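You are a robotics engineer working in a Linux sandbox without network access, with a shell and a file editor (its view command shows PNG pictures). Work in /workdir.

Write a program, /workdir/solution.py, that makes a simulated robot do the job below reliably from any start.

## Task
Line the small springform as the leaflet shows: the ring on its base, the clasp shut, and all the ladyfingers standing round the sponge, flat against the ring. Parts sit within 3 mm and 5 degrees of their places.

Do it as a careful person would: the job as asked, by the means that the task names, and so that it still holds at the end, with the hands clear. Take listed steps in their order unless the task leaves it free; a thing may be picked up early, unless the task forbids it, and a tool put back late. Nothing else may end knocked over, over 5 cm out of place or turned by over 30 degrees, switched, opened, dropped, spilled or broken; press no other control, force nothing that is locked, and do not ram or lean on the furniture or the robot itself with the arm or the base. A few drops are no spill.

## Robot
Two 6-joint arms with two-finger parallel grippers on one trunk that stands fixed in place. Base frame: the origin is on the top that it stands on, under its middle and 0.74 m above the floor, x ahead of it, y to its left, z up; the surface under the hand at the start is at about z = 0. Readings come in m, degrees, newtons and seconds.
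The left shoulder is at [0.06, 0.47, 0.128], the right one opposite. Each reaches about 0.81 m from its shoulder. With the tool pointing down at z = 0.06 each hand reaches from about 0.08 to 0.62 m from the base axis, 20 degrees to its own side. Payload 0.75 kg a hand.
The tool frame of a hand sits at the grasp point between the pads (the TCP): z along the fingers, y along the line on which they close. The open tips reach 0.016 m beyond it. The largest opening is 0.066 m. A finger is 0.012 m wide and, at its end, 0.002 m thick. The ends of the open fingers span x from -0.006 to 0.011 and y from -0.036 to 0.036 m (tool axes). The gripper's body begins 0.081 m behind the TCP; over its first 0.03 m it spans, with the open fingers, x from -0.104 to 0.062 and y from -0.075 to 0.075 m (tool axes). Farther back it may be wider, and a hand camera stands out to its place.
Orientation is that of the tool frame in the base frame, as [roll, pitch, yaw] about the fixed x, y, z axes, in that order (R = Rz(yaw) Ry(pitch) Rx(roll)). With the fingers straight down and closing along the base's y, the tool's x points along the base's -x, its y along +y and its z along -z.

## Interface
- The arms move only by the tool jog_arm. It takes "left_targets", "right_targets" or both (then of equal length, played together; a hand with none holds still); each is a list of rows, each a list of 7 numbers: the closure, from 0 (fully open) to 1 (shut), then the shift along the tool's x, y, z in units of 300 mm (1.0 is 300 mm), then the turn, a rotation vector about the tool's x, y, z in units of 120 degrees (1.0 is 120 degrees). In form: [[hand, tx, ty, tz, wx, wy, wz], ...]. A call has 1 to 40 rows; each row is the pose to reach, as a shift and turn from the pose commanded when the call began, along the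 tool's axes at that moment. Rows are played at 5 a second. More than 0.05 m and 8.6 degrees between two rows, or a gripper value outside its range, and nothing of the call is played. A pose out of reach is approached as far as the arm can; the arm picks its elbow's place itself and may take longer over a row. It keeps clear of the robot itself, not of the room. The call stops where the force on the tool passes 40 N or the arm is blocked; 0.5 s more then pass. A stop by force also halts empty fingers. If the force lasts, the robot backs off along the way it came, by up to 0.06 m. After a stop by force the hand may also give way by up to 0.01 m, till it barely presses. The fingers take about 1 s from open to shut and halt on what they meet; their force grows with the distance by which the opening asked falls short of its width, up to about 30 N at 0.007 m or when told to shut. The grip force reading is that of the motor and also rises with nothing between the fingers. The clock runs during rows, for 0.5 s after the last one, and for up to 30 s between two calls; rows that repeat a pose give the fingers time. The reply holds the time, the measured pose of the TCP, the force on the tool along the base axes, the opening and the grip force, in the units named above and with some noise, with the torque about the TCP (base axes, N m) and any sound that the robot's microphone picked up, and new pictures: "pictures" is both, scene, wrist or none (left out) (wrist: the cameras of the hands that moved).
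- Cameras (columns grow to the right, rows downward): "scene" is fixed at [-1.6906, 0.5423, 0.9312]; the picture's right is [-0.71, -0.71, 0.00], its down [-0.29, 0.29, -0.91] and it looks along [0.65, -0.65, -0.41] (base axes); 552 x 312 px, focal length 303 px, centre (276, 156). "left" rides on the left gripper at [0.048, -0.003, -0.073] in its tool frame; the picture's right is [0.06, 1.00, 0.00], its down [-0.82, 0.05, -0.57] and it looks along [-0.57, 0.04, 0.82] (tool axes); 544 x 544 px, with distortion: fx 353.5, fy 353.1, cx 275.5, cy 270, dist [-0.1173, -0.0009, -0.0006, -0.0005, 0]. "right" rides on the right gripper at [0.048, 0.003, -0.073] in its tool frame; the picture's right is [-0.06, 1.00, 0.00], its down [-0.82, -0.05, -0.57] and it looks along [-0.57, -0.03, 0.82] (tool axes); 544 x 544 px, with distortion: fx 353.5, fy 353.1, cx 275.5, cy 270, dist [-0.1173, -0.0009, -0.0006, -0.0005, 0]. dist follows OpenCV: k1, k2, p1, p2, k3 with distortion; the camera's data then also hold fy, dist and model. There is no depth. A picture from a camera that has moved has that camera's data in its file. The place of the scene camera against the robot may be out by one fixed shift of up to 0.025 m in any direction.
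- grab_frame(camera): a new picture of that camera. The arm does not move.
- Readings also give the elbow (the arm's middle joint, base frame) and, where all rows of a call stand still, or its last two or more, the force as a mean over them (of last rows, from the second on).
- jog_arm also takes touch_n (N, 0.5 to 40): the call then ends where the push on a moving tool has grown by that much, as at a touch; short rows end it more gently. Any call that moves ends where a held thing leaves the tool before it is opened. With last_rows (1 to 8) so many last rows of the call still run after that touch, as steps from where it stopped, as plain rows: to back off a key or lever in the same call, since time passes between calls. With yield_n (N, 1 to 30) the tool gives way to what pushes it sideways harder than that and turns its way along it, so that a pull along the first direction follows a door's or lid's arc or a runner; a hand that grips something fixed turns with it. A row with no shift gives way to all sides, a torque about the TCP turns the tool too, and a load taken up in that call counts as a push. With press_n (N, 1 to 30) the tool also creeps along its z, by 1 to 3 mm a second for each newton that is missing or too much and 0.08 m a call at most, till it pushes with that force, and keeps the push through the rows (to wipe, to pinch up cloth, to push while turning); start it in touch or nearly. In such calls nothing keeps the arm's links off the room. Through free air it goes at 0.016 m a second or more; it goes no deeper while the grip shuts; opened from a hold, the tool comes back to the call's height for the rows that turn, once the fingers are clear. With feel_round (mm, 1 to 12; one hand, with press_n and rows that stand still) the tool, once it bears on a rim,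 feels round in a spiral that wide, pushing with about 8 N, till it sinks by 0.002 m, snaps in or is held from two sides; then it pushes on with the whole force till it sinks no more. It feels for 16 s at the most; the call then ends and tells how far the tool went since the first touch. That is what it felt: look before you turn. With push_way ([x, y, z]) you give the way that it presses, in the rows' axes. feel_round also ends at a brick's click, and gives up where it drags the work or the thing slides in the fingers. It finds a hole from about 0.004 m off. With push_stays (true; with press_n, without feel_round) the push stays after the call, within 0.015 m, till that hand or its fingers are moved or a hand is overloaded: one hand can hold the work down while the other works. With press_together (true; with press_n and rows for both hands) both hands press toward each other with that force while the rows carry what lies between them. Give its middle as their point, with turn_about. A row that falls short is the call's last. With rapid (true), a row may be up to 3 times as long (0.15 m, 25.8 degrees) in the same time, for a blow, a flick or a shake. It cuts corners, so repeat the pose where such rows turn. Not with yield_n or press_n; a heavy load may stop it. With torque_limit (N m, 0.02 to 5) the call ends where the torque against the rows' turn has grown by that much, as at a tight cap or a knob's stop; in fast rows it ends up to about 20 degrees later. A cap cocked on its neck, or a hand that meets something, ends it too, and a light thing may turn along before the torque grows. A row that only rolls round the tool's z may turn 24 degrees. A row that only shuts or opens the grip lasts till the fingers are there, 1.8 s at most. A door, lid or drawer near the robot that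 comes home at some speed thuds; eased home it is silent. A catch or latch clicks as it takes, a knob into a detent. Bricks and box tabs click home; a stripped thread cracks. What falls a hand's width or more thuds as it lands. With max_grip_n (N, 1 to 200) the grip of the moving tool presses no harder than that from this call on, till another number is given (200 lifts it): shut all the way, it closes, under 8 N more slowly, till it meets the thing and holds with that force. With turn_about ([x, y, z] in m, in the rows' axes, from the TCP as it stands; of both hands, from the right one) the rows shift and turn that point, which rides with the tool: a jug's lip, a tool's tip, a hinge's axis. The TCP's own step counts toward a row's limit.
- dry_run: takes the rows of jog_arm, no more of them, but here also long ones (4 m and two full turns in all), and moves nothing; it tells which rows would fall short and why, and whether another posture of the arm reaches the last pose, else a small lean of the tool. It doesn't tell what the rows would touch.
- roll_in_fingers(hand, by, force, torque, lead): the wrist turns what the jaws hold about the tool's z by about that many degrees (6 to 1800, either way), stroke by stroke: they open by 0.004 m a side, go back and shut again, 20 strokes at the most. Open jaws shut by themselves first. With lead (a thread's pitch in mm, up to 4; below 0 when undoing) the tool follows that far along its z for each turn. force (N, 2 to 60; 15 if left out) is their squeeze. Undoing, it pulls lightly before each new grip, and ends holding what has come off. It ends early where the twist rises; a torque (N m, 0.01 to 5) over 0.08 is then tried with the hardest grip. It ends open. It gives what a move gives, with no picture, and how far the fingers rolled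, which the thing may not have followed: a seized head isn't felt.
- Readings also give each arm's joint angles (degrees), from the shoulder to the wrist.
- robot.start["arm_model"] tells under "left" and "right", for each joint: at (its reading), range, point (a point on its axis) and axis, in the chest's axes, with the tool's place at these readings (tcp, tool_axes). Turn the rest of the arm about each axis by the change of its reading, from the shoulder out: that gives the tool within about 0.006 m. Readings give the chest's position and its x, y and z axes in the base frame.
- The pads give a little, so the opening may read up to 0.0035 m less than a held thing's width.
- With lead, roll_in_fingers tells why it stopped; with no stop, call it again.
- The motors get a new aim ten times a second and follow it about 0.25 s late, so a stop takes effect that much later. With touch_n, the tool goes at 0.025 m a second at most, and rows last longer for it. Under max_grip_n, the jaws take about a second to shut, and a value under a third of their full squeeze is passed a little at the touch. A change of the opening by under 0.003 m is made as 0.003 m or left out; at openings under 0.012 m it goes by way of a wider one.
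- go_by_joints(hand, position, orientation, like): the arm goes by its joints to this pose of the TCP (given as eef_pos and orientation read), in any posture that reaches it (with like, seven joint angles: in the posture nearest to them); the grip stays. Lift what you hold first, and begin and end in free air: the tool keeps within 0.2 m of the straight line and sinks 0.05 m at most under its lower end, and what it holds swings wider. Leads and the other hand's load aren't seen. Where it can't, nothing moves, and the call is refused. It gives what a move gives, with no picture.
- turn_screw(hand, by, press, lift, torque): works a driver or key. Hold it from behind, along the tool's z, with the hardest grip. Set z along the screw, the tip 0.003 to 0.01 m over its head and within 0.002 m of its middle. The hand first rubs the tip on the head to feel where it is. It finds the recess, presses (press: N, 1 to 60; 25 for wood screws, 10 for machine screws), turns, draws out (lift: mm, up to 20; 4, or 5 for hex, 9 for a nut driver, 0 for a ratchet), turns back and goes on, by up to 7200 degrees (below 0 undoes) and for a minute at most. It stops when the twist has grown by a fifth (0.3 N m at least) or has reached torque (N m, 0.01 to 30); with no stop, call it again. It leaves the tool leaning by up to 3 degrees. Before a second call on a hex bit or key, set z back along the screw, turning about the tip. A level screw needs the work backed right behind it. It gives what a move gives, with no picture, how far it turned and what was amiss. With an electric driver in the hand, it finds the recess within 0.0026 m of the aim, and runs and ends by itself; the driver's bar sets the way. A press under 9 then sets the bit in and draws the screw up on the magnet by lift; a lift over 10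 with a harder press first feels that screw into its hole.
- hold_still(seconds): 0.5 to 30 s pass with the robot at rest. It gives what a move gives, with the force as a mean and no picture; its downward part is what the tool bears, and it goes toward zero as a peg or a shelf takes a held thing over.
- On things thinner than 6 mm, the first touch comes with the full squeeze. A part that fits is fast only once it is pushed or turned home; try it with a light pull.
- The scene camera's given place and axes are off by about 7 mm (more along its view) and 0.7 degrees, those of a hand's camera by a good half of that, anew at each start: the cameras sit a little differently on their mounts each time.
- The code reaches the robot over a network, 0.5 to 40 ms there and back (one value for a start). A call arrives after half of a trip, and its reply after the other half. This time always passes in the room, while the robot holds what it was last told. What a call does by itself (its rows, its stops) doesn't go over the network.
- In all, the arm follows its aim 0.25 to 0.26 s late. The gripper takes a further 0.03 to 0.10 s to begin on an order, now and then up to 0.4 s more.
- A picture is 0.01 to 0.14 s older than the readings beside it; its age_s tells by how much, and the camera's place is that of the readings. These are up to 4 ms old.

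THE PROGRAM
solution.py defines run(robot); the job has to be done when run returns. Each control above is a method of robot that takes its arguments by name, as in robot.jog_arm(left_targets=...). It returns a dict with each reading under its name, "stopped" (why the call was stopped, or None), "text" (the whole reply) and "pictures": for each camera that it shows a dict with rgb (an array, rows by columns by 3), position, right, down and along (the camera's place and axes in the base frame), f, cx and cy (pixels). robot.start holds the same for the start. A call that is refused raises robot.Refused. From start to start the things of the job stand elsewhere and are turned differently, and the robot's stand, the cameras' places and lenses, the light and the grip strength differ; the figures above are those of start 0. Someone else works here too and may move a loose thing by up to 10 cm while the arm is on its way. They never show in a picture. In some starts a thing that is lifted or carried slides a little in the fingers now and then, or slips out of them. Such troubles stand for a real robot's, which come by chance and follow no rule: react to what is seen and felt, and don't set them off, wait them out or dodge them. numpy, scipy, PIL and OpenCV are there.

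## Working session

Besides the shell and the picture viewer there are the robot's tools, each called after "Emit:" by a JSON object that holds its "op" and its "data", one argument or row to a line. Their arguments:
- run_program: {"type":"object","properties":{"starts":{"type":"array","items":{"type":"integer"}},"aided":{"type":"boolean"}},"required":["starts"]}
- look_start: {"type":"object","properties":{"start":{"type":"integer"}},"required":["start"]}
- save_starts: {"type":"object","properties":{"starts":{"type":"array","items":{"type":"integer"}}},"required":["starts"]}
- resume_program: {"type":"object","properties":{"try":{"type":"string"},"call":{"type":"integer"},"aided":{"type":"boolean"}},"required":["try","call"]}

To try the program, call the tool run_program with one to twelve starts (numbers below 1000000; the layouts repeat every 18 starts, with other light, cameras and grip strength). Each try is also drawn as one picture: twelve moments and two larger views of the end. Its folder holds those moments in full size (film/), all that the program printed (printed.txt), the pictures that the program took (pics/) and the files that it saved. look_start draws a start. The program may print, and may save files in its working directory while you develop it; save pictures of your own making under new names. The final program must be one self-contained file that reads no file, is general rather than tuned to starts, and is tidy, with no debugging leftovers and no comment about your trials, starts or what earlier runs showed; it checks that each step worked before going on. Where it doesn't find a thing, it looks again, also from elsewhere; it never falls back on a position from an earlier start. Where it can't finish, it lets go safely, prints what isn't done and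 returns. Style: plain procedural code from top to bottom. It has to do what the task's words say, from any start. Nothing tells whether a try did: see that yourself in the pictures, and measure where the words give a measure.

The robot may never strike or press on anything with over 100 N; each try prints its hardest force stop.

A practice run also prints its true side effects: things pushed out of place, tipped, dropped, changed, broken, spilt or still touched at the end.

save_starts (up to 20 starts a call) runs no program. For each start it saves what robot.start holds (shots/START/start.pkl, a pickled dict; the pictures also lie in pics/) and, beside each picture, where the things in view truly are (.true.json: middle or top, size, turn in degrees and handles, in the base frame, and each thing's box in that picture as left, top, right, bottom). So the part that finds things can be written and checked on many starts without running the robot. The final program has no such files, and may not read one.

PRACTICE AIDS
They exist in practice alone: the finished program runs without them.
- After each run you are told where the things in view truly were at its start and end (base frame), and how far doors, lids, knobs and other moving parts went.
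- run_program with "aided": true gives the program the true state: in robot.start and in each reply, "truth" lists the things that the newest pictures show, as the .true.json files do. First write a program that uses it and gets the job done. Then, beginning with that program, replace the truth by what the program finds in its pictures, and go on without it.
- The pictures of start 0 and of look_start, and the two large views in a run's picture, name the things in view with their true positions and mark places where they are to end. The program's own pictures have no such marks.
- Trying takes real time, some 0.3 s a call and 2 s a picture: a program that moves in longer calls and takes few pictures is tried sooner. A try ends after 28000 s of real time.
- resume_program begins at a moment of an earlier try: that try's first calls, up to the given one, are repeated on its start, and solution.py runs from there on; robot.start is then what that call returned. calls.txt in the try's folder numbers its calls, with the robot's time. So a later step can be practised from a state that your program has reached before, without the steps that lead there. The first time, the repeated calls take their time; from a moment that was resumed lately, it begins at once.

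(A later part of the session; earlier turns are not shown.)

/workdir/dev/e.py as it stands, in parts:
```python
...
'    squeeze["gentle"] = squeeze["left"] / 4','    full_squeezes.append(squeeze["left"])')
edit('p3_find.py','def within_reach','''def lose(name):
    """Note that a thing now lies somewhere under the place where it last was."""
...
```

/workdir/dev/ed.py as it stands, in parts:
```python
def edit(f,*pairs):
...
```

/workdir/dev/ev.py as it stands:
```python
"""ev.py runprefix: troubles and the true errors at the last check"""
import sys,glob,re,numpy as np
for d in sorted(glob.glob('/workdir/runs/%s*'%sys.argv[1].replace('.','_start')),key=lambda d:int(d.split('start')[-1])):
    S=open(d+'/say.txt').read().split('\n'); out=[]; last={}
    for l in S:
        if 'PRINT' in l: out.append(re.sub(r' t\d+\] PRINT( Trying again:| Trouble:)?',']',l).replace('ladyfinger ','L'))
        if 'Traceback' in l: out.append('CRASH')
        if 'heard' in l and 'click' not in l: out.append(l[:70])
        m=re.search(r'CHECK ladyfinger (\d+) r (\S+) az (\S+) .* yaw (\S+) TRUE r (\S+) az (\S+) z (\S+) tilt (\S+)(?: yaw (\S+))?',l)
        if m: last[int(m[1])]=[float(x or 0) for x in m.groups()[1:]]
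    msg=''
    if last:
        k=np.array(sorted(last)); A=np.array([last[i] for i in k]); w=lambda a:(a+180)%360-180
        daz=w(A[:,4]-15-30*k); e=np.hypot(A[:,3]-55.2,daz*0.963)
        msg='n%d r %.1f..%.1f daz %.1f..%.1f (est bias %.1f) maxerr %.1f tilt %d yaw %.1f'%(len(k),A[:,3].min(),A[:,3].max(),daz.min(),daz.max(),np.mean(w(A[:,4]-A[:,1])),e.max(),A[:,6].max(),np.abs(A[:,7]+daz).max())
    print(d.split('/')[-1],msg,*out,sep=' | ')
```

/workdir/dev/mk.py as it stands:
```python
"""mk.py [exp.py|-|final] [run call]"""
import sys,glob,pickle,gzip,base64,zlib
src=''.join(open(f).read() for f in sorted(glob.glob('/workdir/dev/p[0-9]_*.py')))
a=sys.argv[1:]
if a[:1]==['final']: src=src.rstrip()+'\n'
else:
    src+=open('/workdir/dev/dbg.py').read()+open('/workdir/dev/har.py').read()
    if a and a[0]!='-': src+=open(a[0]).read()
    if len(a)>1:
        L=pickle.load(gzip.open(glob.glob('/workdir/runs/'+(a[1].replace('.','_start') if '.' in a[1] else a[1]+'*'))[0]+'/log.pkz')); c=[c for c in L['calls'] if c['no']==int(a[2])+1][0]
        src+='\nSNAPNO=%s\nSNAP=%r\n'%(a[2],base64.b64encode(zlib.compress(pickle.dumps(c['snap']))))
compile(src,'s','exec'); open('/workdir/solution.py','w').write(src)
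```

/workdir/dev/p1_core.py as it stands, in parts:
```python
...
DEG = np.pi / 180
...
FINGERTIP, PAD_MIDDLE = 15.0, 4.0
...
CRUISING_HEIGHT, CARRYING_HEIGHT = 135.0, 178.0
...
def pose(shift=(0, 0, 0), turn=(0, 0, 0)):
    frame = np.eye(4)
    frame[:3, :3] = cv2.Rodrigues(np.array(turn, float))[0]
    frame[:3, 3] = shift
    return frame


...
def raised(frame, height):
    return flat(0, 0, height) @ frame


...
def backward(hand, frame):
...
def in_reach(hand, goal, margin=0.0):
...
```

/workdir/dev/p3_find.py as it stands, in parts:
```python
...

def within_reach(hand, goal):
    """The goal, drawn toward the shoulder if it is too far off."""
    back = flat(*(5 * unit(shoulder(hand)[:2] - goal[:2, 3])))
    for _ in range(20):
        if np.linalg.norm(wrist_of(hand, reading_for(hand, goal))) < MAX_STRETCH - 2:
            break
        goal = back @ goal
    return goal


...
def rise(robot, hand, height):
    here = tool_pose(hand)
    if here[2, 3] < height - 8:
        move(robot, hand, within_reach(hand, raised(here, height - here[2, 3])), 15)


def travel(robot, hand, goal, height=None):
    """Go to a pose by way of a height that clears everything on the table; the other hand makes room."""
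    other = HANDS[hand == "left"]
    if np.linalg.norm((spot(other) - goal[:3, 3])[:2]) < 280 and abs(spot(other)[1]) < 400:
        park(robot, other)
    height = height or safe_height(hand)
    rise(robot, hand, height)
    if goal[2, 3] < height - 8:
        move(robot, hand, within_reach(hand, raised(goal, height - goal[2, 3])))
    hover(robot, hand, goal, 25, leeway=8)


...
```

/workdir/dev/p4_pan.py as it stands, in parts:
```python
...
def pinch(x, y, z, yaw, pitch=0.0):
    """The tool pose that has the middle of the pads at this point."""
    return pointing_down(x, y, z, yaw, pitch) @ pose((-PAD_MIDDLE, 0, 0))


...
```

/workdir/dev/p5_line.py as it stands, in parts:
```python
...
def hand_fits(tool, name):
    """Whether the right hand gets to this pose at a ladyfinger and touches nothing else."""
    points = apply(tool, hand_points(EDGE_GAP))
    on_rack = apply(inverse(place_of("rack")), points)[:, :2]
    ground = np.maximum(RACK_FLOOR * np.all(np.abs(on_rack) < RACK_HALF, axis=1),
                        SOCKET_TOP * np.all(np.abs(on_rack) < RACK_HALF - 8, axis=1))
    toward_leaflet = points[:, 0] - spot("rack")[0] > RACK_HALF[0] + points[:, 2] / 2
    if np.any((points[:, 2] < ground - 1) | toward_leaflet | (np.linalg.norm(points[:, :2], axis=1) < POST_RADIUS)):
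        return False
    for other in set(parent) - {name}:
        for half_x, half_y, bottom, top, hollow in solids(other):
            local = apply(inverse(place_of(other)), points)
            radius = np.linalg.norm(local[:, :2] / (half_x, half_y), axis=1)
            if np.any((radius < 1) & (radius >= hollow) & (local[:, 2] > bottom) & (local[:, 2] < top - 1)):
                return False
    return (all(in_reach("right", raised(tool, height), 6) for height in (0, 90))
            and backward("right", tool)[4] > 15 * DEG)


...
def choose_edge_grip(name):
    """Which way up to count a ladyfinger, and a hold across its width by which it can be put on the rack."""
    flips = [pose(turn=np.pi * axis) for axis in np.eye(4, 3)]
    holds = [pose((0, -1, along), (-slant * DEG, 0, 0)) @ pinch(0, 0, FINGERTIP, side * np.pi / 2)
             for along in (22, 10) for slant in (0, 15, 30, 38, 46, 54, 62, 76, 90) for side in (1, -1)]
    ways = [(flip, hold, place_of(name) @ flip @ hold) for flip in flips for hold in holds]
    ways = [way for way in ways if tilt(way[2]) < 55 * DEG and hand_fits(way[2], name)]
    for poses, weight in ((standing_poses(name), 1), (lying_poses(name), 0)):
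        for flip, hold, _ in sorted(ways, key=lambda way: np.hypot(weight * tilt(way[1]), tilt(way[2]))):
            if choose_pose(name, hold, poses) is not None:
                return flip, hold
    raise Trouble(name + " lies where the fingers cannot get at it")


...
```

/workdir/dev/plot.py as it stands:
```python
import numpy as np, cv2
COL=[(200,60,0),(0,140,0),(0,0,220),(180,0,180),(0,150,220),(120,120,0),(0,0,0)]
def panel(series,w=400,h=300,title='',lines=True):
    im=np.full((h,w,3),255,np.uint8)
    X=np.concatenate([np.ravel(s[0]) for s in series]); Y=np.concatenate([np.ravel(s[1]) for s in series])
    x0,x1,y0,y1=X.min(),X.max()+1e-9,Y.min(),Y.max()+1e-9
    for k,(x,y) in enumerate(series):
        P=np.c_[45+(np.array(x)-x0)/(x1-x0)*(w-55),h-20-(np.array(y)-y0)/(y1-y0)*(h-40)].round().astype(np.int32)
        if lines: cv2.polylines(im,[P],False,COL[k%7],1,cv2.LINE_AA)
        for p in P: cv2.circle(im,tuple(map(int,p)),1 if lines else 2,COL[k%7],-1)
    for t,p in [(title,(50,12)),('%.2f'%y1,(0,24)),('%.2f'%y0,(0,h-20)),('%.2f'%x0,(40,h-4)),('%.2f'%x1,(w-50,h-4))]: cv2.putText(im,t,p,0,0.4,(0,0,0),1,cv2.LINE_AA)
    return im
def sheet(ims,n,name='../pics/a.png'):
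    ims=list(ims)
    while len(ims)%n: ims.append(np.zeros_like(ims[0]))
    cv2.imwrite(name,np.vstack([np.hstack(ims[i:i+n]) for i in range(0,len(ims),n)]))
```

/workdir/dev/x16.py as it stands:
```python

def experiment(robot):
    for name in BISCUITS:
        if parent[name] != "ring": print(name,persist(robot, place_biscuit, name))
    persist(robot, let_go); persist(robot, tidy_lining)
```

```bash
cd /workdir/dev && grep -vE "FAIL|unseen|CHECK|fit (base|rack|ladyfinger ([1-689]|1[0-2]) )" ../runs/039_start61/say.txt | cut -c1-150 | awk '{print} /cannot reach/{exit}' | tail -48
```

```text
[c391 v1 t506] move right [288.3 -35.4 178.2] yaw -13 err [-1.6 -1.1  0.2] [-0.1  0.2 -0. ] F [-5.1, -10.6, -3.9] w 65.5
[c392 v2 t506]   fit ladyfinger 7 OK n79 q0.94 chi3 d2.5 (334.6 -50.9 4.9 yaw 158.8 lean 90.1) 
[c392 v2 t506]   fit ladyfinger 7 OK n82 q0.93 chi5 d2.0 (334.3 -50.2 4.7 yaw 158.9 lean 90.0) 
[c392 v2 t506]   fit ladyfinger 7 OK n83 q0.93 chi1 d0.8 (334.6 -50.3 4.7 yaw 158.8 lean 90.0) 
[c393 v2 t510] move right [328.  -67.1 178. ] yaw 69 err [ 0.9 -0.8 -0.8] [-0.2 -0.1  0.2] F [6.5, 12.1, 2.1] w 36.1
[c394 v2 t512] move right [328.  -67.1  73.7] yaw 69 err [-0.6 -0.8  1.2] [ 0.2 -0.1  0.1] F [-0.4, -0.8, 2.4] w 36.1
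[c395 v3 t512]   fit ladyfinger 7 OK n120 q0.93 chi6 d2.4 (334.5 -50.4 6.8 yaw -21.1 lean 89.2) 
[c396 v3 t514] move right [327.8 -66.9  46. ] yaw 69 err [ 0.1 -0.1  1. ] [ 0.2 -0.1  0. ] F [0.9, 1.1, 3.0] w 36.1
[c397 v4 t514]   fit ladyfinger 7 OK n120 q0.92 chi8 d0.7 (334.5 -50.5 7.1 yaw -21.2 lean 89.0) 
[c398 v4 t516] move right [327.4 -66.8  21.4] yaw 69 err [0.1 0.9 0.7] [-0.3  0.1 -0.1] F [0.1, -0.5, 3.1] w 36.1
[c399 v4 t517] grip right (np.float64(29.0),) {'rows': 1} w 29.1 f 0.1 F [2.4, 2.1, 2.1]
[c400 v4 t518] grip right (0, 5.375) {} w 26.9 f 5.2 F [0.8, -0.3, 3.0]
[c401 v4 t520] move right [326.9 -65.2  40.4] yaw 69 err [ 0.5 -0.4 -1.5] [-0.2 -0.1 -0.1] F [2.4, 2.9, -4.2] w 26.9
[c402 v4 t523] move right [327.3 -65.5 178. ] yaw 69 err [ 0.8 -0.5 -1.4] [-0.3 -0.  -0.2] F [0.4, 1.3, -3.8] w 26.9
[c403 v5 t523]   fit ladyfinger 7 OK n98 q0.93 chi1 d1.4 (-17.0 -0.1 12.0 | -68.6 69.1 -68.4) right
[c404 v5 t525] move right [ 278.1 -194.3  137.4] yaw 68 err [-1.1  0.7  3.7] [ 0.8 -0.5  0.1] F [4.4, 7.1, 0.2] w 26.9
[c405 v6 t525]   fit ladyfinger 7 OK n99 q0.83 chi2 d0.2 (-16.8 -0.2 12.0 | -68.4 69.3 -68.2) right
[c406 v6 t528] move right [ 278.  -194.3   92.7] yaw 68 err [-0.1  0.7 -0.5] [-0.1  0.   0.2] F [-1.6, -0.6, 1.7] w 26.9
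[c407 v7 t528]   fit ladyfinger 7 OK n99 q0.90 chi2 d0.2 (-16.8 -0.2 12.3 | -68.2 69.2 -68.2) right
[c408 v7 t530] move right [ 278.2 -194.2   73.8] yaw 68 err [1.5 0.2 0.8] [ 0.2 -0.2 -0.1] F [0.8, 0.8, 3.4] w 26.9
[c409 v8 t530]   fit ladyfinger 7 OK n100 q0.93 chi1 d0.2 (-16.6 -0.1 12.3 | -68.1 69.1 -68.3) right
[c410 v8 t532] move right [ 278.2 -194.    48.8] yaw 68 err [ 0.3 -0.8  0.6] [-0.   0.1  0.1] F [1.4, 0.7, 3.0] w 26.9
[c411 v8 t533] grip right (40.9, 5.375) {} w 40.9 f 0.1 F [0.2, 1.0, 3.3]
[c412 v8 t535] move right [ 278.3 -195.   135. ] yaw 68 err [-0.7 -0.8  1.1] [ 0.1 -0.1 -0.1] F [0.1, 0.6, -4.3] w 40.9
[c413 v8 t537] move right [ 277.6 -195.9  178. ] yaw 68 err [0.4 0.1 1.2] [-0.  0.  0.] F [0.2, 0.6, -4.9] w 37.8
[c414 v8 t539] move right [ 273.4 -206.8  178. ] yaw 68 err [ 1.9 -1.5  3.4] [ 0.2 -0.3 -0.2] F [5.5, 4.1, 2.4] w 37.8
[c415 v8 t541] move right [ 273.4 -206.8  104.5] yaw 68 err [-2.2  1.8 -1.7] [-0.1 -0.   0.3] F [2.0, 0.2, 4.0] w 37.8
[c416 v9 t541]   fit ladyfinger 7 OK n60 q1.00 chi0 d0.4 (-17.8 -27.7 36.6 yaw 90.2 lean 90.4) rack
[c417 v9 t543] move right [ 271.7 -204.9   74.3] yaw 68 err [-0.4  0.2 -1.4] [-0.2  0.2  0.1] F [1.0, 0.2, 3.3] w 37.8
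[c418 v10 t543]   fit ladyfinger 7 OK n87 q0.99 chi3 d0.3 (-17.8 -27.8 36.4 yaw 90.1 lean 90.5) rack
[c419 v10 t545] move right [ 271.2 -204.9   49. ] yaw 71 err [-0.1 -0.4 -0.1] [-0.1  0.   0. ] F [1.4, -0.3, 2.7] w 37.8
[c420 v10 t546] grip right (np.float64(29.0),) {'rows': 1} w 28.8 f 0.1 F [-0.6, 1.1, 3.6]
[c421 v10 t547] grip right (0, 5.375) {} w 27.7 f 4.0 F [-1.0, 1.4, 4.3]
[c422 v10 t549] move right [ 262.3 -216.3   62.6] yaw 71 err [0.5 0.8 3.1] [ 0.4 -0.4  0.1] F [4.4, 4.9, -2.2] w 27.7
[c423 v10 t552] !! stopped in row 7 (right hand): the held thing left the tool; the commanded pose is now the measured one ['heard: thud', 'stopped in
[c423 v10 t552] move right [ 262.8 -215.6  178. ] yaw 72 err [ -0.9  -1.7 -22.5] [2.4 0.8 2.6] F [0.5, 2.3, 0.9] w 0.0
[c423 v10 t552] PRINT Trouble: the right arm was stopped: stopped in row 7 (right hand): the held thing left the tool; the commanded pose is now the m
[c425 v10 t554] grip right (12.0,) {} w 12.0 f 0.1 F [2.3, -0.4, 0.0]
[c426 v10 t557] move right [ 277.4 -182.5  204.6] yaw 52 err [ 0.2  0.3 -6.1] [-0.6  0.5 -0.2] F [-6.4, -7.4, -4.0] w 65.8
[c428 v11 t562] move right [ 291.2 -237.4  178.2] yaw 112 err [ 1.6 -1.8 -0.6] [-0.2 -0.  -0.2] F [5.4, 5.7, 2.0] w 65.8
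[c430 v12 t566] move right [ 230.4 -172.7  178.2] yaw -18 err [ 0.7  1.1 -1.1] [-0.2  0.1 -0.1] F [-1.6, -6.8, -3.1] w 65.8
[c431 v13 t566]   fit ladyfinger 7 OK n44 q0.61 chi11 d3.8 (-27.0 -29.2 50.9 yaw 88.5 lean 21.9) rack
[c431 v13 t566]   fit ladyfinger 7 OK n25 q0.60 chi4 d4.5 (-39.0 -35.6 45.3 yaw -50.4 lean 0.2) ring
[c431 v13 t566]   fit ladyfinger 7 OK n92 q0.90 chi0 d2.0 (268.1 -192.6 36.9 yaw 148.0 lean 89.6) 
[c431 v13 t566]   fit ladyfinger 7 OK n93 q0.95 chi2 d1.0 (268.1 -192.8 36.5 yaw 148.0 lean 90.6) 
[c431 v13 t566]   fit ladyfinger 7 OK n97 q0.92 chi1 d1.3 (267.7 -192.8 36.6 yaw 147.9 lean 90.5) 
[c431 v13 t566] move right [ 285.2 -163.6  178. ] yaw 54 err [-50.5   0.2  -4.5] [ 17.8 -35.2 -71.4] F [-1.6, -6.8, -3.1] w 65.8
[c431 v13 t566] PRINT Trouble: the right hand cannot reach [ 285. -164.  178.]
```

```bash
cd /workdir/dev && grep -n "within_reach" p*.py && cat ed.py && cat > /tmp/e1.py <<'EOF'
exec(open('/workdir/dev/ed.py').read())
edit('p3_find.py','''def within_reach(hand, goal):
    """The goal, drawn toward the shoulder if it is too far off."""
    back =''','''def at_height(hand, frame, height):
    """The tool pose at this height over another, drawn toward the shoulder if it is too far off."""
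    goal = raised(frame, height - frame[2, 3])
    back =''','within_reach(hand, raised(here, height - here[2, 3]))','at_height(hand, here, height)',
'within_reach(hand, raised(goal, height - goal[2, 3]))','at_height(hand, goal, height)')
edit('p5_line.py','''    return (all(in_reach("right", raised(tool, height), 6) for height in (0, 90))
            and backward("right", tool)[4] > 15 * DEG)''','''    return (all(in_reach("right", raised(tool, height), 6) for height in (0, 90))
            and in_reach("right", at_height("right", tool, CARRYING_HEIGHT + 15), 1)
            and backward("right", tool)[4] > 15 * DEG)''')
EOF
python3 /tmp/e1.py && python3 mk.py x16.py 037.61 386
```

```text
p3_find.py:52:def within_reach(hand, goal):
p3_find.py:69:        move(robot, hand, within_reach(hand, raised(here, height - here[2, 3])), 15)
p3_find.py:80:        move(robot, hand, within_reach(hand, raised(goal, height - goal[2, 3])))
def edit(f,*pairs):
    s=open(f).read()
    for a,b in zip(pairs[::2],pairs[1::2]):
        if isinstance(a,tuple):
            i=s.index(a[0]); j=s.index(a[1],i+1) if a[1] else len(s); s=s[:i]+b+s[j:]
        else:
            assert s.count(a)==1,(f,s.count(a),a); s=s.replace(a,b)
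    open(f,'w').write(s)
```

Emit:
{"op": "resume_program", "data": {
  "try": "037_start61",
  "call": 386,
  "aided": true
}}

```text
start 61: the program ran to its end; ended at 633 s after 96 calls; force stops 0; side effects: none; picture: runs/040_start61/film.png
truly, at the start (base frame, m): small pan base middle [0.342, 0.083, 0.015], turned 179.0 degrees; small pan ring middle [0.221, 0.352, 0.026], turned -40.0 degrees; ladyfinger middle [0.291, -0.291, 0.052], turned 159.0 degrees; ladyfinger middle [0.304, -0.258, 0.052], turned 159.0 degrees; ladyfinger middle [0.317, -0.224, 0.052], turned 159.0 degrees; ladyfinger middle [0.33, -0.191, 0.052], turned 159.0 degrees; ladyfinger middle [0.343, -0.157, 0.052], turned 159.0 degrees; ladyfinger middle [0.356, -0.124, 0.052], turned 159.0 degrees; ladyfinger middle [0.239, -0.271, 0.052], turned 159.0 degrees; ladyfinger middle [0.252, -0.238, 0.052], turned 159.0 degrees; ladyfinger middle [0.264, -0.204, 0.052], turned 159.0 degrees; ladyfinger middle [0.277, -0.171, 0.052], turned 159.0 degrees; ladyfinger middle [0.29, -0.137, 0.052], turned 159.0 degrees; ladyfinger middle [0.303, -0.103, 0.052], turned 159.0 degrees; springform leaflet middle [0.559, 0.014, 0.133], turned -84.0 degrees; biscuit rack middle [0.297, -0.197, 0.015], turned -111.0 degrees
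truly, at the end (base frame, m): small pan base middle [0.173, -0.071, 0.015], turned -176.0 degrees; small pan ring middle [0.173, -0.071, 0.029], turned -122.0 degrees; ladyfinger middle [0.157, -0.124, 0.049], turned 163.0 degrees; ladyfinger middle [0.133, -0.109, 0.049], turned 134.0 degrees; ladyfinger middle [0.12, -0.084, 0.049], turned 102.0 degrees; ladyfinger middle [0.12, -0.055, 0.049], turned -108.0 degrees; ladyfinger middle [0.135, -0.031, 0.049], turned -138.0 degrees; ladyfinger middle [0.161, -0.018, 0.049], turned 13.0 degrees; ladyfinger middle [0.189, -0.019, 0.049], turned 162.0 degrees; ladyfinger middle [0.212, -0.034, 0.049], turned 132.0 degrees; ladyfinger middle [0.226, -0.061, 0.049], turned 104.0 degrees; ladyfinger middle [0.225, -0.088, 0.049], turned -107.0 degrees; ladyfinger middle [0.211, -0.112, 0.049], turned -136.0 degrees; ladyfinger middle [0.186, -0.124, 0.049], turned -167.0 degrees; small pan clasp middle [0.12, -0.023, 0.031], turned to 0.0 degrees (shut 0.0, open 90.0); biscuit rack middle [0.293, -0.206, 0.015], turned -111.0 degrees
truly, parts that move: small pan clasp turns from 0 (shut) to 90 (open) degrees: 0 at the start, 0 to 0 on the way, 0 at the end; cream bakery box right side turns from 90 (shut) to 0 (open) degrees: 0 at the start, 0 to 0 on the way, 0 at the end
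Trouble: the right arm was stopped: stopped in row 5 (right hand): the held thing left the tool; the commanded pose is now the measured one
ladyfinger 7 True
```

```bash
cd /workdir/dev && grep -vE "FAIL|unseen|CHECK|fit (base|rack|ladyfinger ([1-689]|1[0-2]) )" ../runs/040_start61/say.txt | cut -c1-140 | awk '/c411/{p=1} p{print} /c447/{exit}'
```

```text
[c411 v7 t538] move right [328.5 -68.  178. ] yaw 72 err [ 0.6 -0.1 -2. ] [-0.2 -0.3 -0. ] F [6.6, 12.0, 2.7] w 37.0
[c412 v7 t540] move right [328.5 -68.   73.7] yaw 72 err [ 1.  -1.1  0.5] [ 0.1 -0.1  0.1] F [0.5, 1.3, 2.6] w 37.0
[c413 v8 t540]   fit ladyfinger 7 OK n120 q0.94 chi5 d2.3 (334.1 -51.2 6.6 yaw -18.5 lean 89.0) 
[c414 v8 t542] move right [328.1 -67.9  45.9] yaw 71 err [-0.3  1.1  0.8] [ 0.4 -0.  -0.3] F [1.7, 0.8, 3.6] w 37.0
[c415 v9 t542]   fit ladyfinger 7 OK n120 q0.96 chi4 d0.5 (334.0 -51.2 6.8 yaw -18.5 lean 88.6) 
[c416 v9 t544] move right [327.8 -67.7  21.2] yaw 71 err [ 0.3  0.2 -0. ] [ 0.   0.1 -0.2] F [0.6, 0.9, 3.6] w 37.0
[c417 v9 t545] grip right (np.float64(29.0),) {'rows': 1} w 29.1 f 0.1 F [-2.0, -2.5, 1.4]
[c418 v9 t546] grip right (0, 5.375) {} w 27.2 f 5.7 F [-0.5, -0.8, 4.7]
[c419 v9 t548] move right [327.  -67.1  39.3] yaw 71 err [ 0.2 -1.3 -1.7] [-0.4  0.1 -0.1] F [-0.2, 0.3, -4.0] w 27.2
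[c420 v9 t550] move right [327.1 -68.3 178. ] yaw 71 err [ 0.7 -0.3 -0.1] [-0.3 -0.  -0.4] F [-0.3, 0.1, -3.9] w 27.2
[c421 v10 t550]   fit ladyfinger 7 OK n99 q0.94 chi1 d1.3 (-18.0 -0.1 11.2 | -68.3 68.6 -68.7) right
[c422 v10 t553] move right [ 277.8 -194.9  136.8] yaw 68 err [0.3 0.2 4.7] [ 0.7 -0.2  0.3] F [5.4, 7.0, 0.6] w 27.2
[c423 v11 t553]   fit ladyfinger 7 OK n99 q0.84 chi1 d0.2 (-17.8 -0.1 11.1 | -67.9 68.7 -68.5) right
[c424 v11 t556] move right [ 277.8 -194.9   92. ] yaw 68 err [0.9 0.8 0.5] [-0.1 -0.3  0.4] F [0.2, 0.7, 2.5] w 27.2
[c425 v12 t556]   fit ladyfinger 7 OK n99 q0.88 chi2 d0.2 (-17.7 -0.1 11.4 | -67.7 68.7 -68.5) right
[c426 v12 t558] move right [ 278.  -194.7   73.2] yaw 68 err [ 1.5  0.4 -0. ] [ 0.1 -0.5  0.5] F [-0.1, 1.1, 3.1] w 27.2
[c427 v13 t558]   fit ladyfinger 7 OK n100 q0.91 chi2 d0.2 (-17.6 -0.1 11.4 | -67.5 68.5 -68.6) right
[c428 v13 t560] move right [ 277.7 -194.6   48.2] yaw 68 err [ 0.7 -1.1  0.1] [-0.1 -0.2  0.5] F [0.7, 0.8, 2.8] w 27.2
[c429 v13 t561] grip right (41.2, 5.375) {} w 41.2 f 0.0 F [1.0, 0.9, 3.3]
[c430 v13 t563] move right [ 277.3 -195.6  135. ] yaw 69 err [ 0.  -1.5  0.3] [-0.1 -0.1  0. ] F [-0.4, 0.9, -3.9] w 41.2
[c431 v13 t564] move right [ 277.3 -197.1  178. ] yaw 69 err [-0.1 -0.4  0.2] [-0.1 -0.   0. ] F [0.3, -0.6, -4.0] w 38.1
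[c432 v13 t567] move right [ 273.5 -206.9  178. ] yaw 69 err [ 1.4 -1.3  4.3] [ 0.2 -0.4 -0.1] F [5.1, 2.8, 1.5] w 38.1
[c433 v13 t568] move right [ 273.5 -206.9  104. ] yaw 69 err [-1.3  1.7 -0.2] [-0.4  0.2  0.3] F [1.2, 0.0, 1.3] w 38.1
[c434 v14 t568]   fit ladyfinger 7 OK n60 q1.00 chi0 d0.3 (-17.2 -27.3 35.9 yaw 90.6 lean 90.4) rack
[c435 v14 t570] move right [ 272.6 -206.    73.6] yaw 68 err [ 0.2 -0.8 -1.1] [-0.  0.  0.] F [0.6, 1.1, 2.9] w 38.1
[c436 v15 t570]   fit ladyfinger 7 OK n85 q1.00 chi4 d0.4 (-17.0 -27.3 36.3 yaw 90.6 lean 90.5) rack
[c437 v15 t572] move right [ 273.2 -206.5   48.9] yaw 65 err [-0.   0.4  0.7] [ 0.1 -0.3 -0. ] F [-1.3, 1.0, 3.7] w 38.4
[c438 v15 t573] grip right (np.float64(29.0),) {'rows': 1} w 29.7 f 0.3 F [-1.0, -2.7, 4.5]
[c439 v15 t574] grip right (0, 5.375) {} w 27.4 f 5.7 F [-0.1, -3.9, 2.9]
[c440 v15 t576] move right [ 271.2 -221.4   63.4] yaw 64 err [-0.3  0.8  1.3] [-0.   0.2  0.2] F [3.9, 4.1, -0.7] w 27.4
[c441 v15 t578] move right [ 271.  -220.5  178. ] yaw 64 err [ 0.6 -2.6  0.9] [ 0.3 -0.2 -0.3] F [0.7, 0.0, -4.7] w 27.4
[c442 v16 t578]   fit ladyfinger 7 OK n76 q1.00 chi5 d2.4 (-11.8 1.3 30.1 | -101.0 101.1 -43.6) right
[c444 v16 t585] move right [ 277.6 -189.5  171.9] yaw -113 err [-0.1  0.8 -2.2] [-0.1  0.2  0.3] F [-2.8, -5.3, -2.3] w 27.4
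[c445 v17 t585]   fit ladyfinger 7 OK n74 q1.00 chi1 d0.2 (-11.6 1.2 30.2 | -100.8 101.4 -43.4) right
[c446 v17 t588] move right [ 277.8 -189.6  127. ] yaw -113 err [0.7 0.4 0. ] [-0.   0.2 -0.1] F [-0.4, 0.5, 4.2] w 27.4
[c447 v18 t588]   fit ladyfinger 7 OK n74 q1.00 chi0 d0.3 (-12.0 1.2 30.4 | -100.6 101.5 -43.6) right
```

```bash
cd /workdir/dev && grep -vE "FAIL|unseen|CHECK|fit (base|rack|ladyfinger ([1-689]|1[0-2]) )" ../runs/040_start61/say.txt | cut -c1-140 | awk '/c398/{p=1} p{print} /c405/{exit}'; grep -h "left the tool" ../runs/037_start61/say.txt | cut -c1-140; grep -c "" ../runs/037_start61/calls.txt
```

```text
[c398 v4 t515] move right [327.7 -66.6  21.4] yaw 69 err [-0.3  1.1  0.9] [-0.  -0.1 -0.3] F [0.6, -0.1, 3.7] w 36.1
[c399 v4 t516] grip right (np.float64(29.0),) {'rows': 1} w 29.1 f 0.1 F [1.1, -0.1, 1.7]
[c400 v4 t518] grip right (0, 5.375) {} w 26.3 f 4.7 F [0.7, -0.4, 3.2]
[c401 v4 t520] !! stopped in row 5 (right hand): the held thing left the tool; the commanded pose is now the measured one ['stopped in row 5
[c401 v4 t520] move right [326.1 -65.4  40.5] yaw 68 err [ 0.2 -0.6 -8.3] [-0.5 -0.1  0.2] F [2.3, 2.8, 0.1] w 3.1
[c401 v4 t520] PRINT Trouble: the right arm was stopped: stopped in row 5 (right hand): the held thing left the tool; the commanded pose is 
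[c403 v4 t522] grip right (12.0,) {} w 12.0 f 0.1 F [2.8, 3.2, 0.9]
[c404 v4 t524] move right [326.4 -65.9 135. ] yaw 69 err [-0.8  0.3 -2.4] [-0.6  0.7 -0.2] F [-0.8, 0.8, -4.7] w 12.0
[c405 v4 t526] move right [322.6 -60.  204.2] yaw 57 err [-0.1  0.1 -0.7] [-0. -0.  0.] F [-8.3, -13.5, -5.8] w 66.1
[c242 v83 t292] PRINT Trouble: the right arm was stopped: the held thing left the tool
423
```

```bash
cd /workdir/dev && cat > /tmp/e1.py <<'EOF'
exec(open('/workdir/dev/ed.py').read())
edit('p5_line.py','''    holds = [pose((0, -1, along), (-slant * DEG, 0, 0)) @ pinch(0, 0, FINGERTIP, side * np.pi / 2)
             for along in (22, 10) for slant in (0, 15, 30, 38, 46, 54, 62, 76, 90) for side in (1, -1)]''',
'''    depths = {0: 1, 15: 1, 30: 1, 38: 1, 46: 1, 54: 1.5, 62: 2, 76: 3, 90: 3.5}
    holds = [pose((0, -depths[slant], along), (-slant * DEG, 0, 0)) @ pinch(0, 0, FINGERTIP, side * np.pi / 2)
             for along in (22, 10) for slant in depths for side in (1, -1)]''')
EOF
python3 /tmp/e1.py && python3 mk.py x13.py
```

```text
(no output)
```

Emit:
{"op": "run_program", "data": {
  "starts": [64,65,66,67],
  "aided": true
}}

```text
start 64: the program ran to its end; ended at 603 s after 485 calls; force stops 0; side effects: none; picture: runs/041_start64/film.png
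truly, at the start (base frame, m): small pan base middle [0.33, 0.039, 0.015], turned 64.0 degrees; small pan ring middle [0.36, 0.333, 0.026], turned -45.0 degrees; ladyfinger middle [0.374, -0.299, 0.052], turned -171.0 degrees; ladyfinger middle [0.368, -0.263, 0.052], turned -171.0 degrees; ladyfinger middle [0.363, -0.227, 0.052], turned -171.0 degrees; ladyfinger middle [0.357, -0.192, 0.052], turned -171.0 degrees; ladyfinger middle [0.352, -0.156, 0.052], turned -171.0 degrees; ladyfinger middle [0.346, -0.121, 0.052], turned -171.0 degrees; ladyfinger middle [0.318, -0.307, 0.052], turned -171.0 degrees; ladyfinger middle [0.313, -0.272, 0.052], turned -171.0 degrees; ladyfinger middle [0.307, -0.236, 0.052], turned -171.0 degrees; ladyfinger middle [0.302, -0.201, 0.052], turned -171.0 degrees; ladyfinger middle [0.296, -0.165, 0.052], turned -171.0 degrees; ladyfinger middle [0.291, -0.129, 0.052], turned -171.0 degrees; striped tea towel middle [0.37, -0.43, 0.023], its own corners [[0.37, -0.462, 0.001], [0.48, -0.37, 0.009], [0.367, -0.375, 0.039], [0.214, -0.519, 0.001]], 21% lying open; biscuit rack middle [0.332, -0.214, 0.015], turned -81.0 degrees
truly, at the end (base frame, m): small pan base middle [0.153, -0.078, 0.015], turned 62.0 degrees; small pan ring middle [0.152, -0.078, 0.029], turned -146.0 degrees; ladyfinger middle [0.118, -0.119, 0.049], turned 138.0 degrees; ladyfinger middle [0.1, -0.097, 0.049], turned 107.0 degrees; ladyfinger middle [0.109, -0.066, 0.048], turned -105.0 degrees; ladyfinger middle [0.112, -0.041, 0.049], turned -131.0 degrees; ladyfinger middle [0.136, -0.026, 0.049], turned -162.0 degrees; ladyfinger middle [0.164, -0.023, 0.049], turned 169.0 degrees; ladyfinger middle [0.189, -0.036, 0.049], turned 139.0 degrees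; ladyfinger middle [0.204, -0.06, 0.049], turned 109.0 degrees; ladyfinger middle [0.208, -0.087, 0.049], turned -101.0 degrees; ladyfinger middle [0.195, -0.112, 0.049], turned -131.0 degrees; ladyfinger middle [0.172, -0.131, 0.049], turned -161.0 degrees; ladyfinger middle [0.143, -0.134, 0.049], turned 169.0 degrees; small pan clasp middle [0.124, -0.013, 0.031], turned to 0.0 degrees (shut 0.0, open 90.0); biscuit rack middle [0.328, -0.219, 0.015], turned -81.0 degrees
truly, parts that move: small pan clasp turns from 0 (shut) to 90 (open) degrees: 90 at the start, -0 to 90 on the way, 0 at the end
Trouble: the left arm was stopped: the held thing left the tool
Trouble: the right arm was stopped: the held thing left the tool
Trouble: the right arm was stopped: the held thing left the tool
Trouble: the right arm was stopped: the held thing left the tool
Trouble: the right arm was stopped: out of reach
Trouble: the right arm was stopped: out of reach
Trouble: the right arm was stopped: out of reach
Trouble: the right arm was stopped: out of reach
Trouble: the right arm was stopped: out of reach
Trouble: the right arm was stopped: the held thing left the tool
Trouble: the right arm was stopped: out of reach
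Trouble: the right arm was stopped: out of reach
Trouble: the right arm was stopped: out of reach
Trouble: the right arm was stopped: out of reach
Trouble: the right arm was stopped: out of reach
Trouble: the right arm was stopped: out of reach
Not done: 1 of the ladyfingers are not in the pan.

start 65: the program ran to its end; ended at 655 s after 535 calls; force stops 0; side effects: none; picture: runs/041_start65/film.png
truly, at the start (base frame, m): small pan base middle [0.33, 0.038, 0.015], turned 135.0 degrees; small pan ring middle [0.285, 0.294, 0.026], turned -160.0 degrees; ladyfinger middle [0.328, -0.301, 0.052], turned -178.0 degrees; ladyfinger middle [0.327, -0.265, 0.052], turned -178.0 degrees; ladyfinger middle [0.325, -0.229, 0.052], turned -178.0 degrees; ladyfinger middle [0.324, -0.193, 0.052], turned -178.0 degrees; ladyfinger middle [0.322, -0.157, 0.052], turned -178.0 degrees; ladyfinger middle [0.321, -0.121, 0.052], turned -178.0 degrees; ladyfinger middle [0.272, -0.303, 0.052], turned -178.0 degrees; ladyfinger middle [0.271, -0.267, 0.052], turned -178.0 degrees; ladyfinger middle [0.269, -0.231, 0.052], turned -178.0 degrees; ladyfinger middle [0.268, -0.195, 0.052], turned -178.0 degrees; ladyfinger middle [0.266, -0.159, 0.052], turned -178.0 degrees; ladyfinger middle [0.265, -0.123, 0.052], turned -178.0 degrees; springform leaflet middle [0.581, 0.106, 0.133], turned -91.0 degrees; striped tea towel middle [0.37, -0.43, 0.023], its own corners [[0.37, -0.462, 0.001], [0.48, -0.37, 0.009], [0.367, -0.375, 0.039], [0.214, -0.519, 0.001]], 21% lying open
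truly, at the end (base frame, m): small pan base middle [0.154, -0.097, 0.015], turned 142.0 degrees; small pan ring middle [0.153, -0.096, 0.029], turned -123.0 degrees; ladyfinger middle [0.137, -0.15, 0.049], turned 163.0 degrees; ladyfinger middle [0.113, -0.133, 0.049], turned -48.0 degrees; ladyfinger middle [0.101, -0.109, 0.049], turned 101.0 degrees; ladyfinger middle [0.102, -0.08, 0.049], turned -108.0 degrees; ladyfinger middle [0.117, -0.057, 0.049], turned -137.0 degrees; ladyfinger middle [0.142, -0.043, 0.049], turned -168.0 degrees; ladyfinger middle [0.171, -0.044, 0.049], turned 162.0 degrees; ladyfinger middle [0.194, -0.058, 0.049], turned 132.0 degrees; ladyfinger middle [0.208, -0.084, 0.049], turned 102.0 degrees; ladyfinger middle [0.207, -0.114, 0.049], turned -108.0 degrees; ladyfinger middle [0.192, -0.137, 0.049], turned -138.0 degrees; ladyfinger middle [0.165, -0.151, 0.049], turned -169.0 degrees; small pan clasp middle [0.102, -0.047, 0.031], turned to 0.0 degrees (shut 0.0, open 90.0); biscuit rack middle [0.285, -0.228, 0.015], turned -87.0 degrees
truly, parts that move: small pan clasp turns from 0 (shut) to 90 (open) degrees: 90 at the start, -0 to 90 on the way, 0 at the end
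Trouble: the left arm was stopped: the held thing left the tool
Trouble: the right arm was stopped: the held thing left the tool
Trouble: the right arm was stopped: the held thing left the tool
Trouble: the right arm was stopped: the held thing left the tool
Trouble: ladyfinger 8 is not at its place
Trouble: the right arm was stopped: the held thing left the tool
The springform is lined.

start 66: the program ran to its end; ended at 595 s after 475 calls; force stops 0; side effects: none; picture: runs/041_start66/film.png
truly, at the start (base frame, m): small pan base middle [0.278, -0.035, 0.015], turned -132.0 degrees; small pan ring middle [0.354, 0.208, 0.026], turned -83.0 degrees; ladyfinger middle [0.334, -0.361, 0.052], turned -179.0 degrees; ladyfinger middle [0.334, -0.325, 0.052], turned -179.0 degrees; ladyfinger middle [0.333, -0.289, 0.052], turned -179.0 degrees; ladyfinger middle [0.332, -0.253, 0.052], turned -179.0 degrees; ladyfinger middle [0.331, -0.217, 0.052], turned -179.0 degrees; ladyfinger middle [0.331, -0.181, 0.052], turned -179.0 degrees; ladyfinger middle [0.278, -0.362, 0.052], turned -179.0 degrees; ladyfinger middle [0.278, -0.326, 0.052], turned -179.0 degrees; ladyfinger middle [0.277, -0.29, 0.052], turned -179.0 degrees; ladyfinger middle [0.276, -0.254, 0.052], turned -179.0 degrees; ladyfinger middle [0.275, -0.218, 0.052], turned -179.0 degrees; ladyfinger middle [0.275, -0.182, 0.052], turned -179.0 degrees; small pan clasp middle [0.264, 0.183, 0.028], turned to 90.0 degrees (shut 0.0, open 90.0); striped tea towel middle [0.37, -0.48, 0.023], its own corners [[0.37, -0.512, 0.001], [0.48, -0.42, 0.009], [0.367, -0.425, 0.039], [0.214, -0.569, 0.001]], 21% lying open
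truly, at the end (base frame, m): small pan base middle [0.178, -0.064, 0.015], turned -129.0 degrees; small pan ring middle [0.177, -0.063, 0.029], turned -138.0 degrees; ladyfinger middle [0.147, -0.109, 0.049], turned 146.0 degrees; ladyfinger middle [0.129, -0.089, 0.049], turned 117.0 degrees; ladyfinger middle [0.123, -0.062, 0.049], turned -96.0 degrees; ladyfinger middle [0.132, -0.035, 0.049], turned -124.0 degrees; ladyfinger middle [0.152, -0.014, 0.049], turned -150.0 degrees; ladyfinger middle [0.181, -0.009, 0.049], turned 176.0 degrees; ladyfinger middle [0.209, -0.019, 0.049], turned 145.0 degrees; ladyfinger middle [0.227, -0.039, 0.049], turned 116.0 degrees; ladyfinger middle [0.233, -0.069, 0.049], turned -93.0 degrees; ladyfinger middle [0.223, -0.095, 0.049], turned -123.0 degrees; ladyfinger middle [0.203, -0.113, 0.049], turned -154.0 degrees; ladyfinger middle [0.175, -0.119, 0.049], turned 176.0 degrees; small pan clasp middle [0.141, -0.002, 0.031], turned to 0.0 degrees (shut 0.0, open 90.0); biscuit rack middle [0.298, -0.277, 0.015], turned -88.0 degrees
truly, parts that move: small pan clasp turns from 0 (shut) to 90 (open) degrees: 90 at the start, -0 to 90 on the way, 0 at the end; cream bakery box lid flap turns from 90 (shut) to 0 (open) degrees: 0 at the start, 0 to 0 on the way, 0 at the end; cream bakery box right lid wing turns from 90 (shut) to 0 (open) degrees: 0 at the start, 0 to 0 on the way, 0 at the end; cream bakery box lid turns from 90 (shut) to 0 (open) degrees: 0 at the start, 0 to 0 on the way, 0 at the end; cream bakery box back wall turns from 90 (shut) to 0 (open) degrees: -0 at the start, -0 to -0 on the way, -0 at the end; cream bakery box right side turns from 90 (shut) to 0 (open) degrees: 0 at the start, 0 to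 0 on the way, 0 at the end; cream bakery box left lid wing turns from 90 (shut) to 0 (open) degrees: 0 at the start, 0 to 0 on the way, 0 at the end
Trouble: the ring has been moved
Trouble: the left arm was stopped: the held thing left the tool
Trouble: the right arm was stopped: the held thing left the tool
Trouble: the right arm was stopped: the held thing left the tool
Trouble: the right arm was stopped: the held thing left the tool
Trouble: the right arm was stopped: the held thing left the tool
The springform is lined.

start 67: the program ran to its end; ended at 626 s after 496 calls; force stops 0; side effects: none; picture: runs/041_start67/film.png
truly, at the start (base frame, m): small pan base middle [0.287, 0.147, 0.015], turned -97.0 degrees; small pan ring middle [0.331, 0.391, 0.026], turned -114.0 degrees; ladyfinger middle [0.309, -0.295, 0.052], turned 174.0 degrees; ladyfinger middle [0.313, -0.259, 0.052], turned 174.0 degrees; ladyfinger middle [0.317, -0.223, 0.052], turned 174.0 degrees; ladyfinger middle [0.321, -0.187, 0.052], turned 174.0 degrees; ladyfinger middle [0.325, -0.152, 0.052], turned 174.0 degrees; ladyfinger middle [0.329, -0.116, 0.052], turned 174.0 degrees; ladyfinger middle [0.254, -0.289, 0.052], turned 174.0 degrees; ladyfinger middle [0.258, -0.253, 0.052], turned 174.0 degrees; ladyfinger middle [0.262, -0.217, 0.052], turned 174.0 degrees; ladyfinger middle [0.266, -0.181, 0.052], turned 174.0 degrees; ladyfinger middle [0.27, -0.145, 0.052], turned 174.0 degrees; ladyfinger middle [0.273, -0.11, 0.052], turned 174.0 degrees; springform leaflet middle [0.538, 0.035, 0.133], turned -106.0 degrees; biscuit rack middle [0.291, -0.202, 0.015], turned -96.0 degrees
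truly, at the end (base frame, m): small pan base middle [0.157, -0.089, 0.015], turned -96.0 degrees; small pan ring middle [0.157, -0.09, 0.029], turned -125.0 degrees; ladyfinger middle [0.138, -0.142, 0.049], turned 160.0 degrees; ladyfinger middle [0.114, -0.124, 0.049], turned 128.0 degrees; ladyfinger middle [0.103, -0.098, 0.049], turned -80.0 degrees; ladyfinger middle [0.106, -0.07, 0.049], turned -110.0 degrees; ladyfinger middle [0.122, -0.046, 0.049], turned -140.0 degrees; ladyfinger middle [0.148, -0.035, 0.049], turned -170.0 degrees; ladyfinger middle [0.176, -0.037, 0.049], turned 160.0 degrees; ladyfinger middle [0.199, -0.054, 0.049], turned 130.0 degrees; ladyfinger middle [0.211, -0.078, 0.049], turned -80.0 degrees; ladyfinger middle [0.209, -0.107, 0.049], turned -111.0 degrees; ladyfinger middle [0.192, -0.132, 0.049], turned -140.0 degrees; ladyfinger middle [0.167, -0.142, 0.049], turned -170.0 degrees; small pan clasp middle [0.107, -0.039, 0.031], turned to 0.0 degrees (shut 0.0, open 90.0); biscuit rack middle [0.279, -0.221, 0.015], turned -94.0 degrees
truly, parts that move: small pan clasp turns from 0 (shut) to 90 (open) degrees: 90 at the start, -0 to 90 on the way, 0 at the end
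Trouble: the left arm was stopped: the held thing left the tool
Trouble: the right arm was stopped: the held thing left the tool
Trouble: the right arm was stopped: the held thing left the tool
Trouble: the right arm was stopped: the held thing left the tool
Trouble: the right arm was stopped: the held thing left the tool
Trouble: ladyfinger 12 lies where the fingers cannot get at it
The springform is lined.
```

```bash
cd /workdir/dev && python3 ev.py 041 | cut -c1-700; grep -vE "FAIL|unseen|fit (base|rack)" ../runs/041_start64/say.txt | grep -n -m1 "out of reach" | cut -c1-400
```

```text
041_start64 | n11 r 53.9..56.9 daz -1.1..2.0 (est bias 0.3) maxerr 2.3 tilt 0 yaw 2.0 | [c18 v9] DROP ring 2 0.5 | [c21 v9] the left arm was stopped: the held thing left the tool | [c280 v93] DROP L7 0 0.4 | [c283 v93] the right arm was stopped: the held thing left the tool | [c319 v106] DROP L8 0 0.4 | [c322 v106] the right arm was stopped: the held thing left the tool | [c385 v130] DROP L10 2 0.3 | [c388 v130] the right arm was stopped: the held thing left the tool | [c395 v132] the right arm was stopped: out of reach | [c396 v132] the right arm was stopped: out of reach | [c397 v132] the right arm was stopped: out of reach | [c398 v132] the right arm was stopped: out of reach | [c399 v132
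041_start65 | n12 r 54.3..55.9 daz -0.7..2.3 (est bias 0.4) maxerr 2.3 tilt 0 yaw 1.0 | [c16 v8] DROP ring 1 0.5 | [c19 v8] the left arm was stopped: the held thing left the tool | [c172 v57] DROP L3 0 0.6 | [c175 v57] the right arm was stopped: the held thing left the tool | [c211 v70] DROP L4 0 0.9 | [c214 v70] the right arm was stopped: the held thing left the tool | [c351 v120] DROP L8 2 0.5 | [c354 v120] the right arm was stopped: the held thing left the tool | [c386 v130] L8 is not at its place | [c453 v152] DROP L11 0 0.5 | [c456 v152] the right arm was stopped: the held thing left the tool | [c535 v180] The springform is lined.
041_start66 | n12 r 54.4..56.4 daz -2.2..0.9 (est bias -0.3) maxerr 2.1 tilt 0 yaw 3.0 | [c9 v5] the ring has been moved | [c26 v12] DROP ring 2 0.6 | [c29 v12] the left arm was stopped: the held thing left the tool | [c132 v43] DROP L1 0 1.0 | [c135 v43] the right arm was stopped: the held thing left the tool | [c215 v73] DROP L4 0 0.5 | [c218 v73] the right arm was stopped: the held thing left the tool | [c336 v115] DROP L8 2 0.5 | [c339 v115] the right arm was stopped: the held thing left the tool | [c390 v131] DROP L10 0 0.9 | [c393 v131] the right arm was stopped: the held thing left the tool | [c475 v162] The springform is lined.
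041_start67 | n12 r 53.9..56.3 daz -0.9..1.5 (est bias -0.3) maxerr 1.5 tilt 0 yaw 2.0 | [c18 v9] DROP ring 2 0.6 | [c21 v9] the left arm was stopped: the held thing left the tool | [c149 v48] DROP L2 0 0.4 | [c152 v48] the right arm was stopped: the held thing left the tool | [c191 v62] DROP L3 0 0.3 | [c194 v62] the right arm was stopped: the held thing left the tool | [c230 v75] DROP L4 0 0.5 | [c233 v75] the right arm was stopped: the held thing left the tool | [c431 v149] DROP L12 2 0.6 | [c434 v149] the right arm was stopped: the held thing left the tool | [c442 v152] L12 lies where the fingers cannot get at it | [c496 v172] The springform is lined.
538:[c395 v132 t485] !! None ["right hand out of reach, approached as far as the arm can: row 16 (row 16: the arm would meet the robot's body; short by 0.01 m and 9.0 degrees)"]
```

```bash
cd /workdir/dev && grep -vE "FAIL|unseen|fit (base|rack|ladyfinger [1-9] )" ../runs/041_start64/say.txt | cut -c1-220 | awk '/c389/{p=1} p{print} /c397/{exit}'; grep "out of reach, app" ../runs/*/say.txt | cut -c1-230 | tail -12; cat cl.py; cat off.py
```

```text
../runs/022_start7/say.txt:[c38 v15 t56] !! None ["left hand out of reach, approached as far as the arm can: row 3 (row 3: the arm would meet the robot's body; short by 0.005 m and 0.0 degrees)"]
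../runs/041_start64/say.txt:[c395 v132 t485] !! None ["right hand out of reach, approached as far as the arm can: row 16 (row 16: the arm would meet the robot's body; short by 0.01 m and 9.0 degrees)"]
../runs/041_start64/say.txt:[c396 v132 t486] !! None ["right hand out of reach, approached as far as the arm can: row 1 (row 1: the arm would meet the robot's body; short by 0.01 m and 6.0 degrees)"]
../runs/041_start64/say.txt:[c397 v132 t486] !! None ["right hand out of reach, approached as far as the arm can: row 1 (row 1: the arm would meet the robot's body; short by 0.011 m and 6.0 degrees)"]
../runs/041_start64/say.txt:[c398 v132 t487] !! None ["right hand out of reach, approached as far as the arm can: row 1 (row 1: the arm would meet the robot's body; short by 0.012 m and 6.0 degrees)"]
../runs/041_start64/say.txt:[c399 v132 t488] !! None ["right hand out of reach, approached as far as the arm can: row 1 (row 1: the arm would meet the robot's body; short by 0.011 m and 6.0 degrees)"]
../runs/041_start64/say.txt:[c474 v158 t587] !! None ["right hand out of reach, approached as far as the arm can: row 15 (row 15: the arm would meet the robot's body; short by 0.003 m and 3.0 degrees)"]
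../runs/041_start64/say.txt:[c475 v158 t588] !! None ["right hand out of reach, approached as far as the arm can: row 1 (row 1: the arm would meet the robot's body; short by 0.013 m and 6.0 degrees)"]
../runs/041_start64/say.txt:[c476 v158 t589] !! None ["right hand out of reach, approached as far as the arm can: row 1 (row 1: the arm would meet the robot's body; short by 0.011 m and 6.0 degrees)"]
../runs/041_start64/say.txt:[c477 v158 t589] !! None ["right hand out of reach, approached as far as the arm can: row 1 (row 1: the arm would meet the robot's body; short by 0.013 m and 6.0 degrees)"]
../runs/041_start64/say.txt:[c478 v158 t590] !! None ["right hand out of reach, approached as far as the arm can: row 1 (row 1: the arm would meet the robot's body; short by 0.013 m and 6.0 degrees)"]
../runs/041_start64/say.txt:[c479 v158 t591] !! None ["right hand out of reach, approached as far as the arm can: row 1 (row 1: the arm would meet the robot's body; short by 0.012 m and 6.0 degrees)"]
"""cl.py run a b: calls"""
import sys,pickle,gzip,numpy as np
L=pickle.load(gzip.open('/workdir/runs/%s/log.pkz'%sys.argv[1].replace('.','_start')))
for c in L['calls']:
    if int(sys.argv[2])<=c['no']<=int(sys.argv[3]) and 'r' in c and 'time' in c['r']:
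        r=c['r']; h='left' if 'left_targets' in c['k'] else 'right'; T=c['k'].get(h+'_targets')
        print(c['no'],c['n'],h,'rows',T and len(T),'gap %.1f'%(66*(1-T[0][0])) if T else '',c['k'].get('max_grip_n',''),'t',r['time'],(np.array(r[h+'_eef_pos'])*1e3).round(1),'F',r[h+'_ft_force'],'w %.1f'%(r[h+'_width']*1e3),r[h+'_finger_force'],[l[:60] for l in r['text'].split('\n') if not l.startswith(('time','left_','right_','chest'))])
import sys,pickle,glob,time,os
src=''.join(open(f).read() for f in sorted(glob.glob('/workdir/dev/p[0-9]_*.py')))+open('/workdir/dev/dbg.py').read()
open('/tmp/all.py','w').write(src)
exec(compile(src,'/tmp/all.py','exec'))
DBG['out']=sys.stdout
from plot import sheet,panel
def show(recs,n=4,k=0.75,H=544,marks=True,labels=None):
    ims=[]
    for i,r in enumerate(recs):
        im=overlay(r,k,marks)[:int(H*k)].copy(); cv2.putText(im,str(labels[i] if labels else i),(3,im.shape[0]-6),0,0.5,(0,255,255),1); ims.append(im)
    sheet(ims,n,'/workdir/pics/a.png')
def load(run):
    import gzip
    L=pickle.load(gzip.open(rundir(run)+'/log.pkz'))
    for v in L['views']: v['picture']['rgb']=cv2.imdecode(v['picture']['rgb'],1)
    return L
def rundir(run): return '/workdir/runs/'+run.replace('.','_start') if '.' in run else glob.glob(f'/workdir/runs/{run}*')[0]
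def runs(*pre): return [os.path.basename(d).replace('_start','.') for p in pre for d in (sorted(glob.glob(f'/workdir/runs/{p}*')) if '.' not in p else [rundir(p)]) if os.path.exists(d+'/log.pkz')]
def mkview(r):
    view=dict(r['picture'],hand=r['hand'],image=r['picture']['rgb'].astype(np.float32)); view['clear']=clear_part(view)
    warmth = cv2.blur(view["image"] @ np.float32(WARMER), (5, 1)); view["grain"] = 0.74 * np.median(np.abs(warmth[2:] - warmth[:-2])) + 0.05
    DBG['views'].append(dict(r,fits=[])); return view
def after(L,r): return [c for c in L['calls'] if c['no']==r['call']+1][0]['snap']
def quiet(): DBG['out']=open('/dev/null','w')
```

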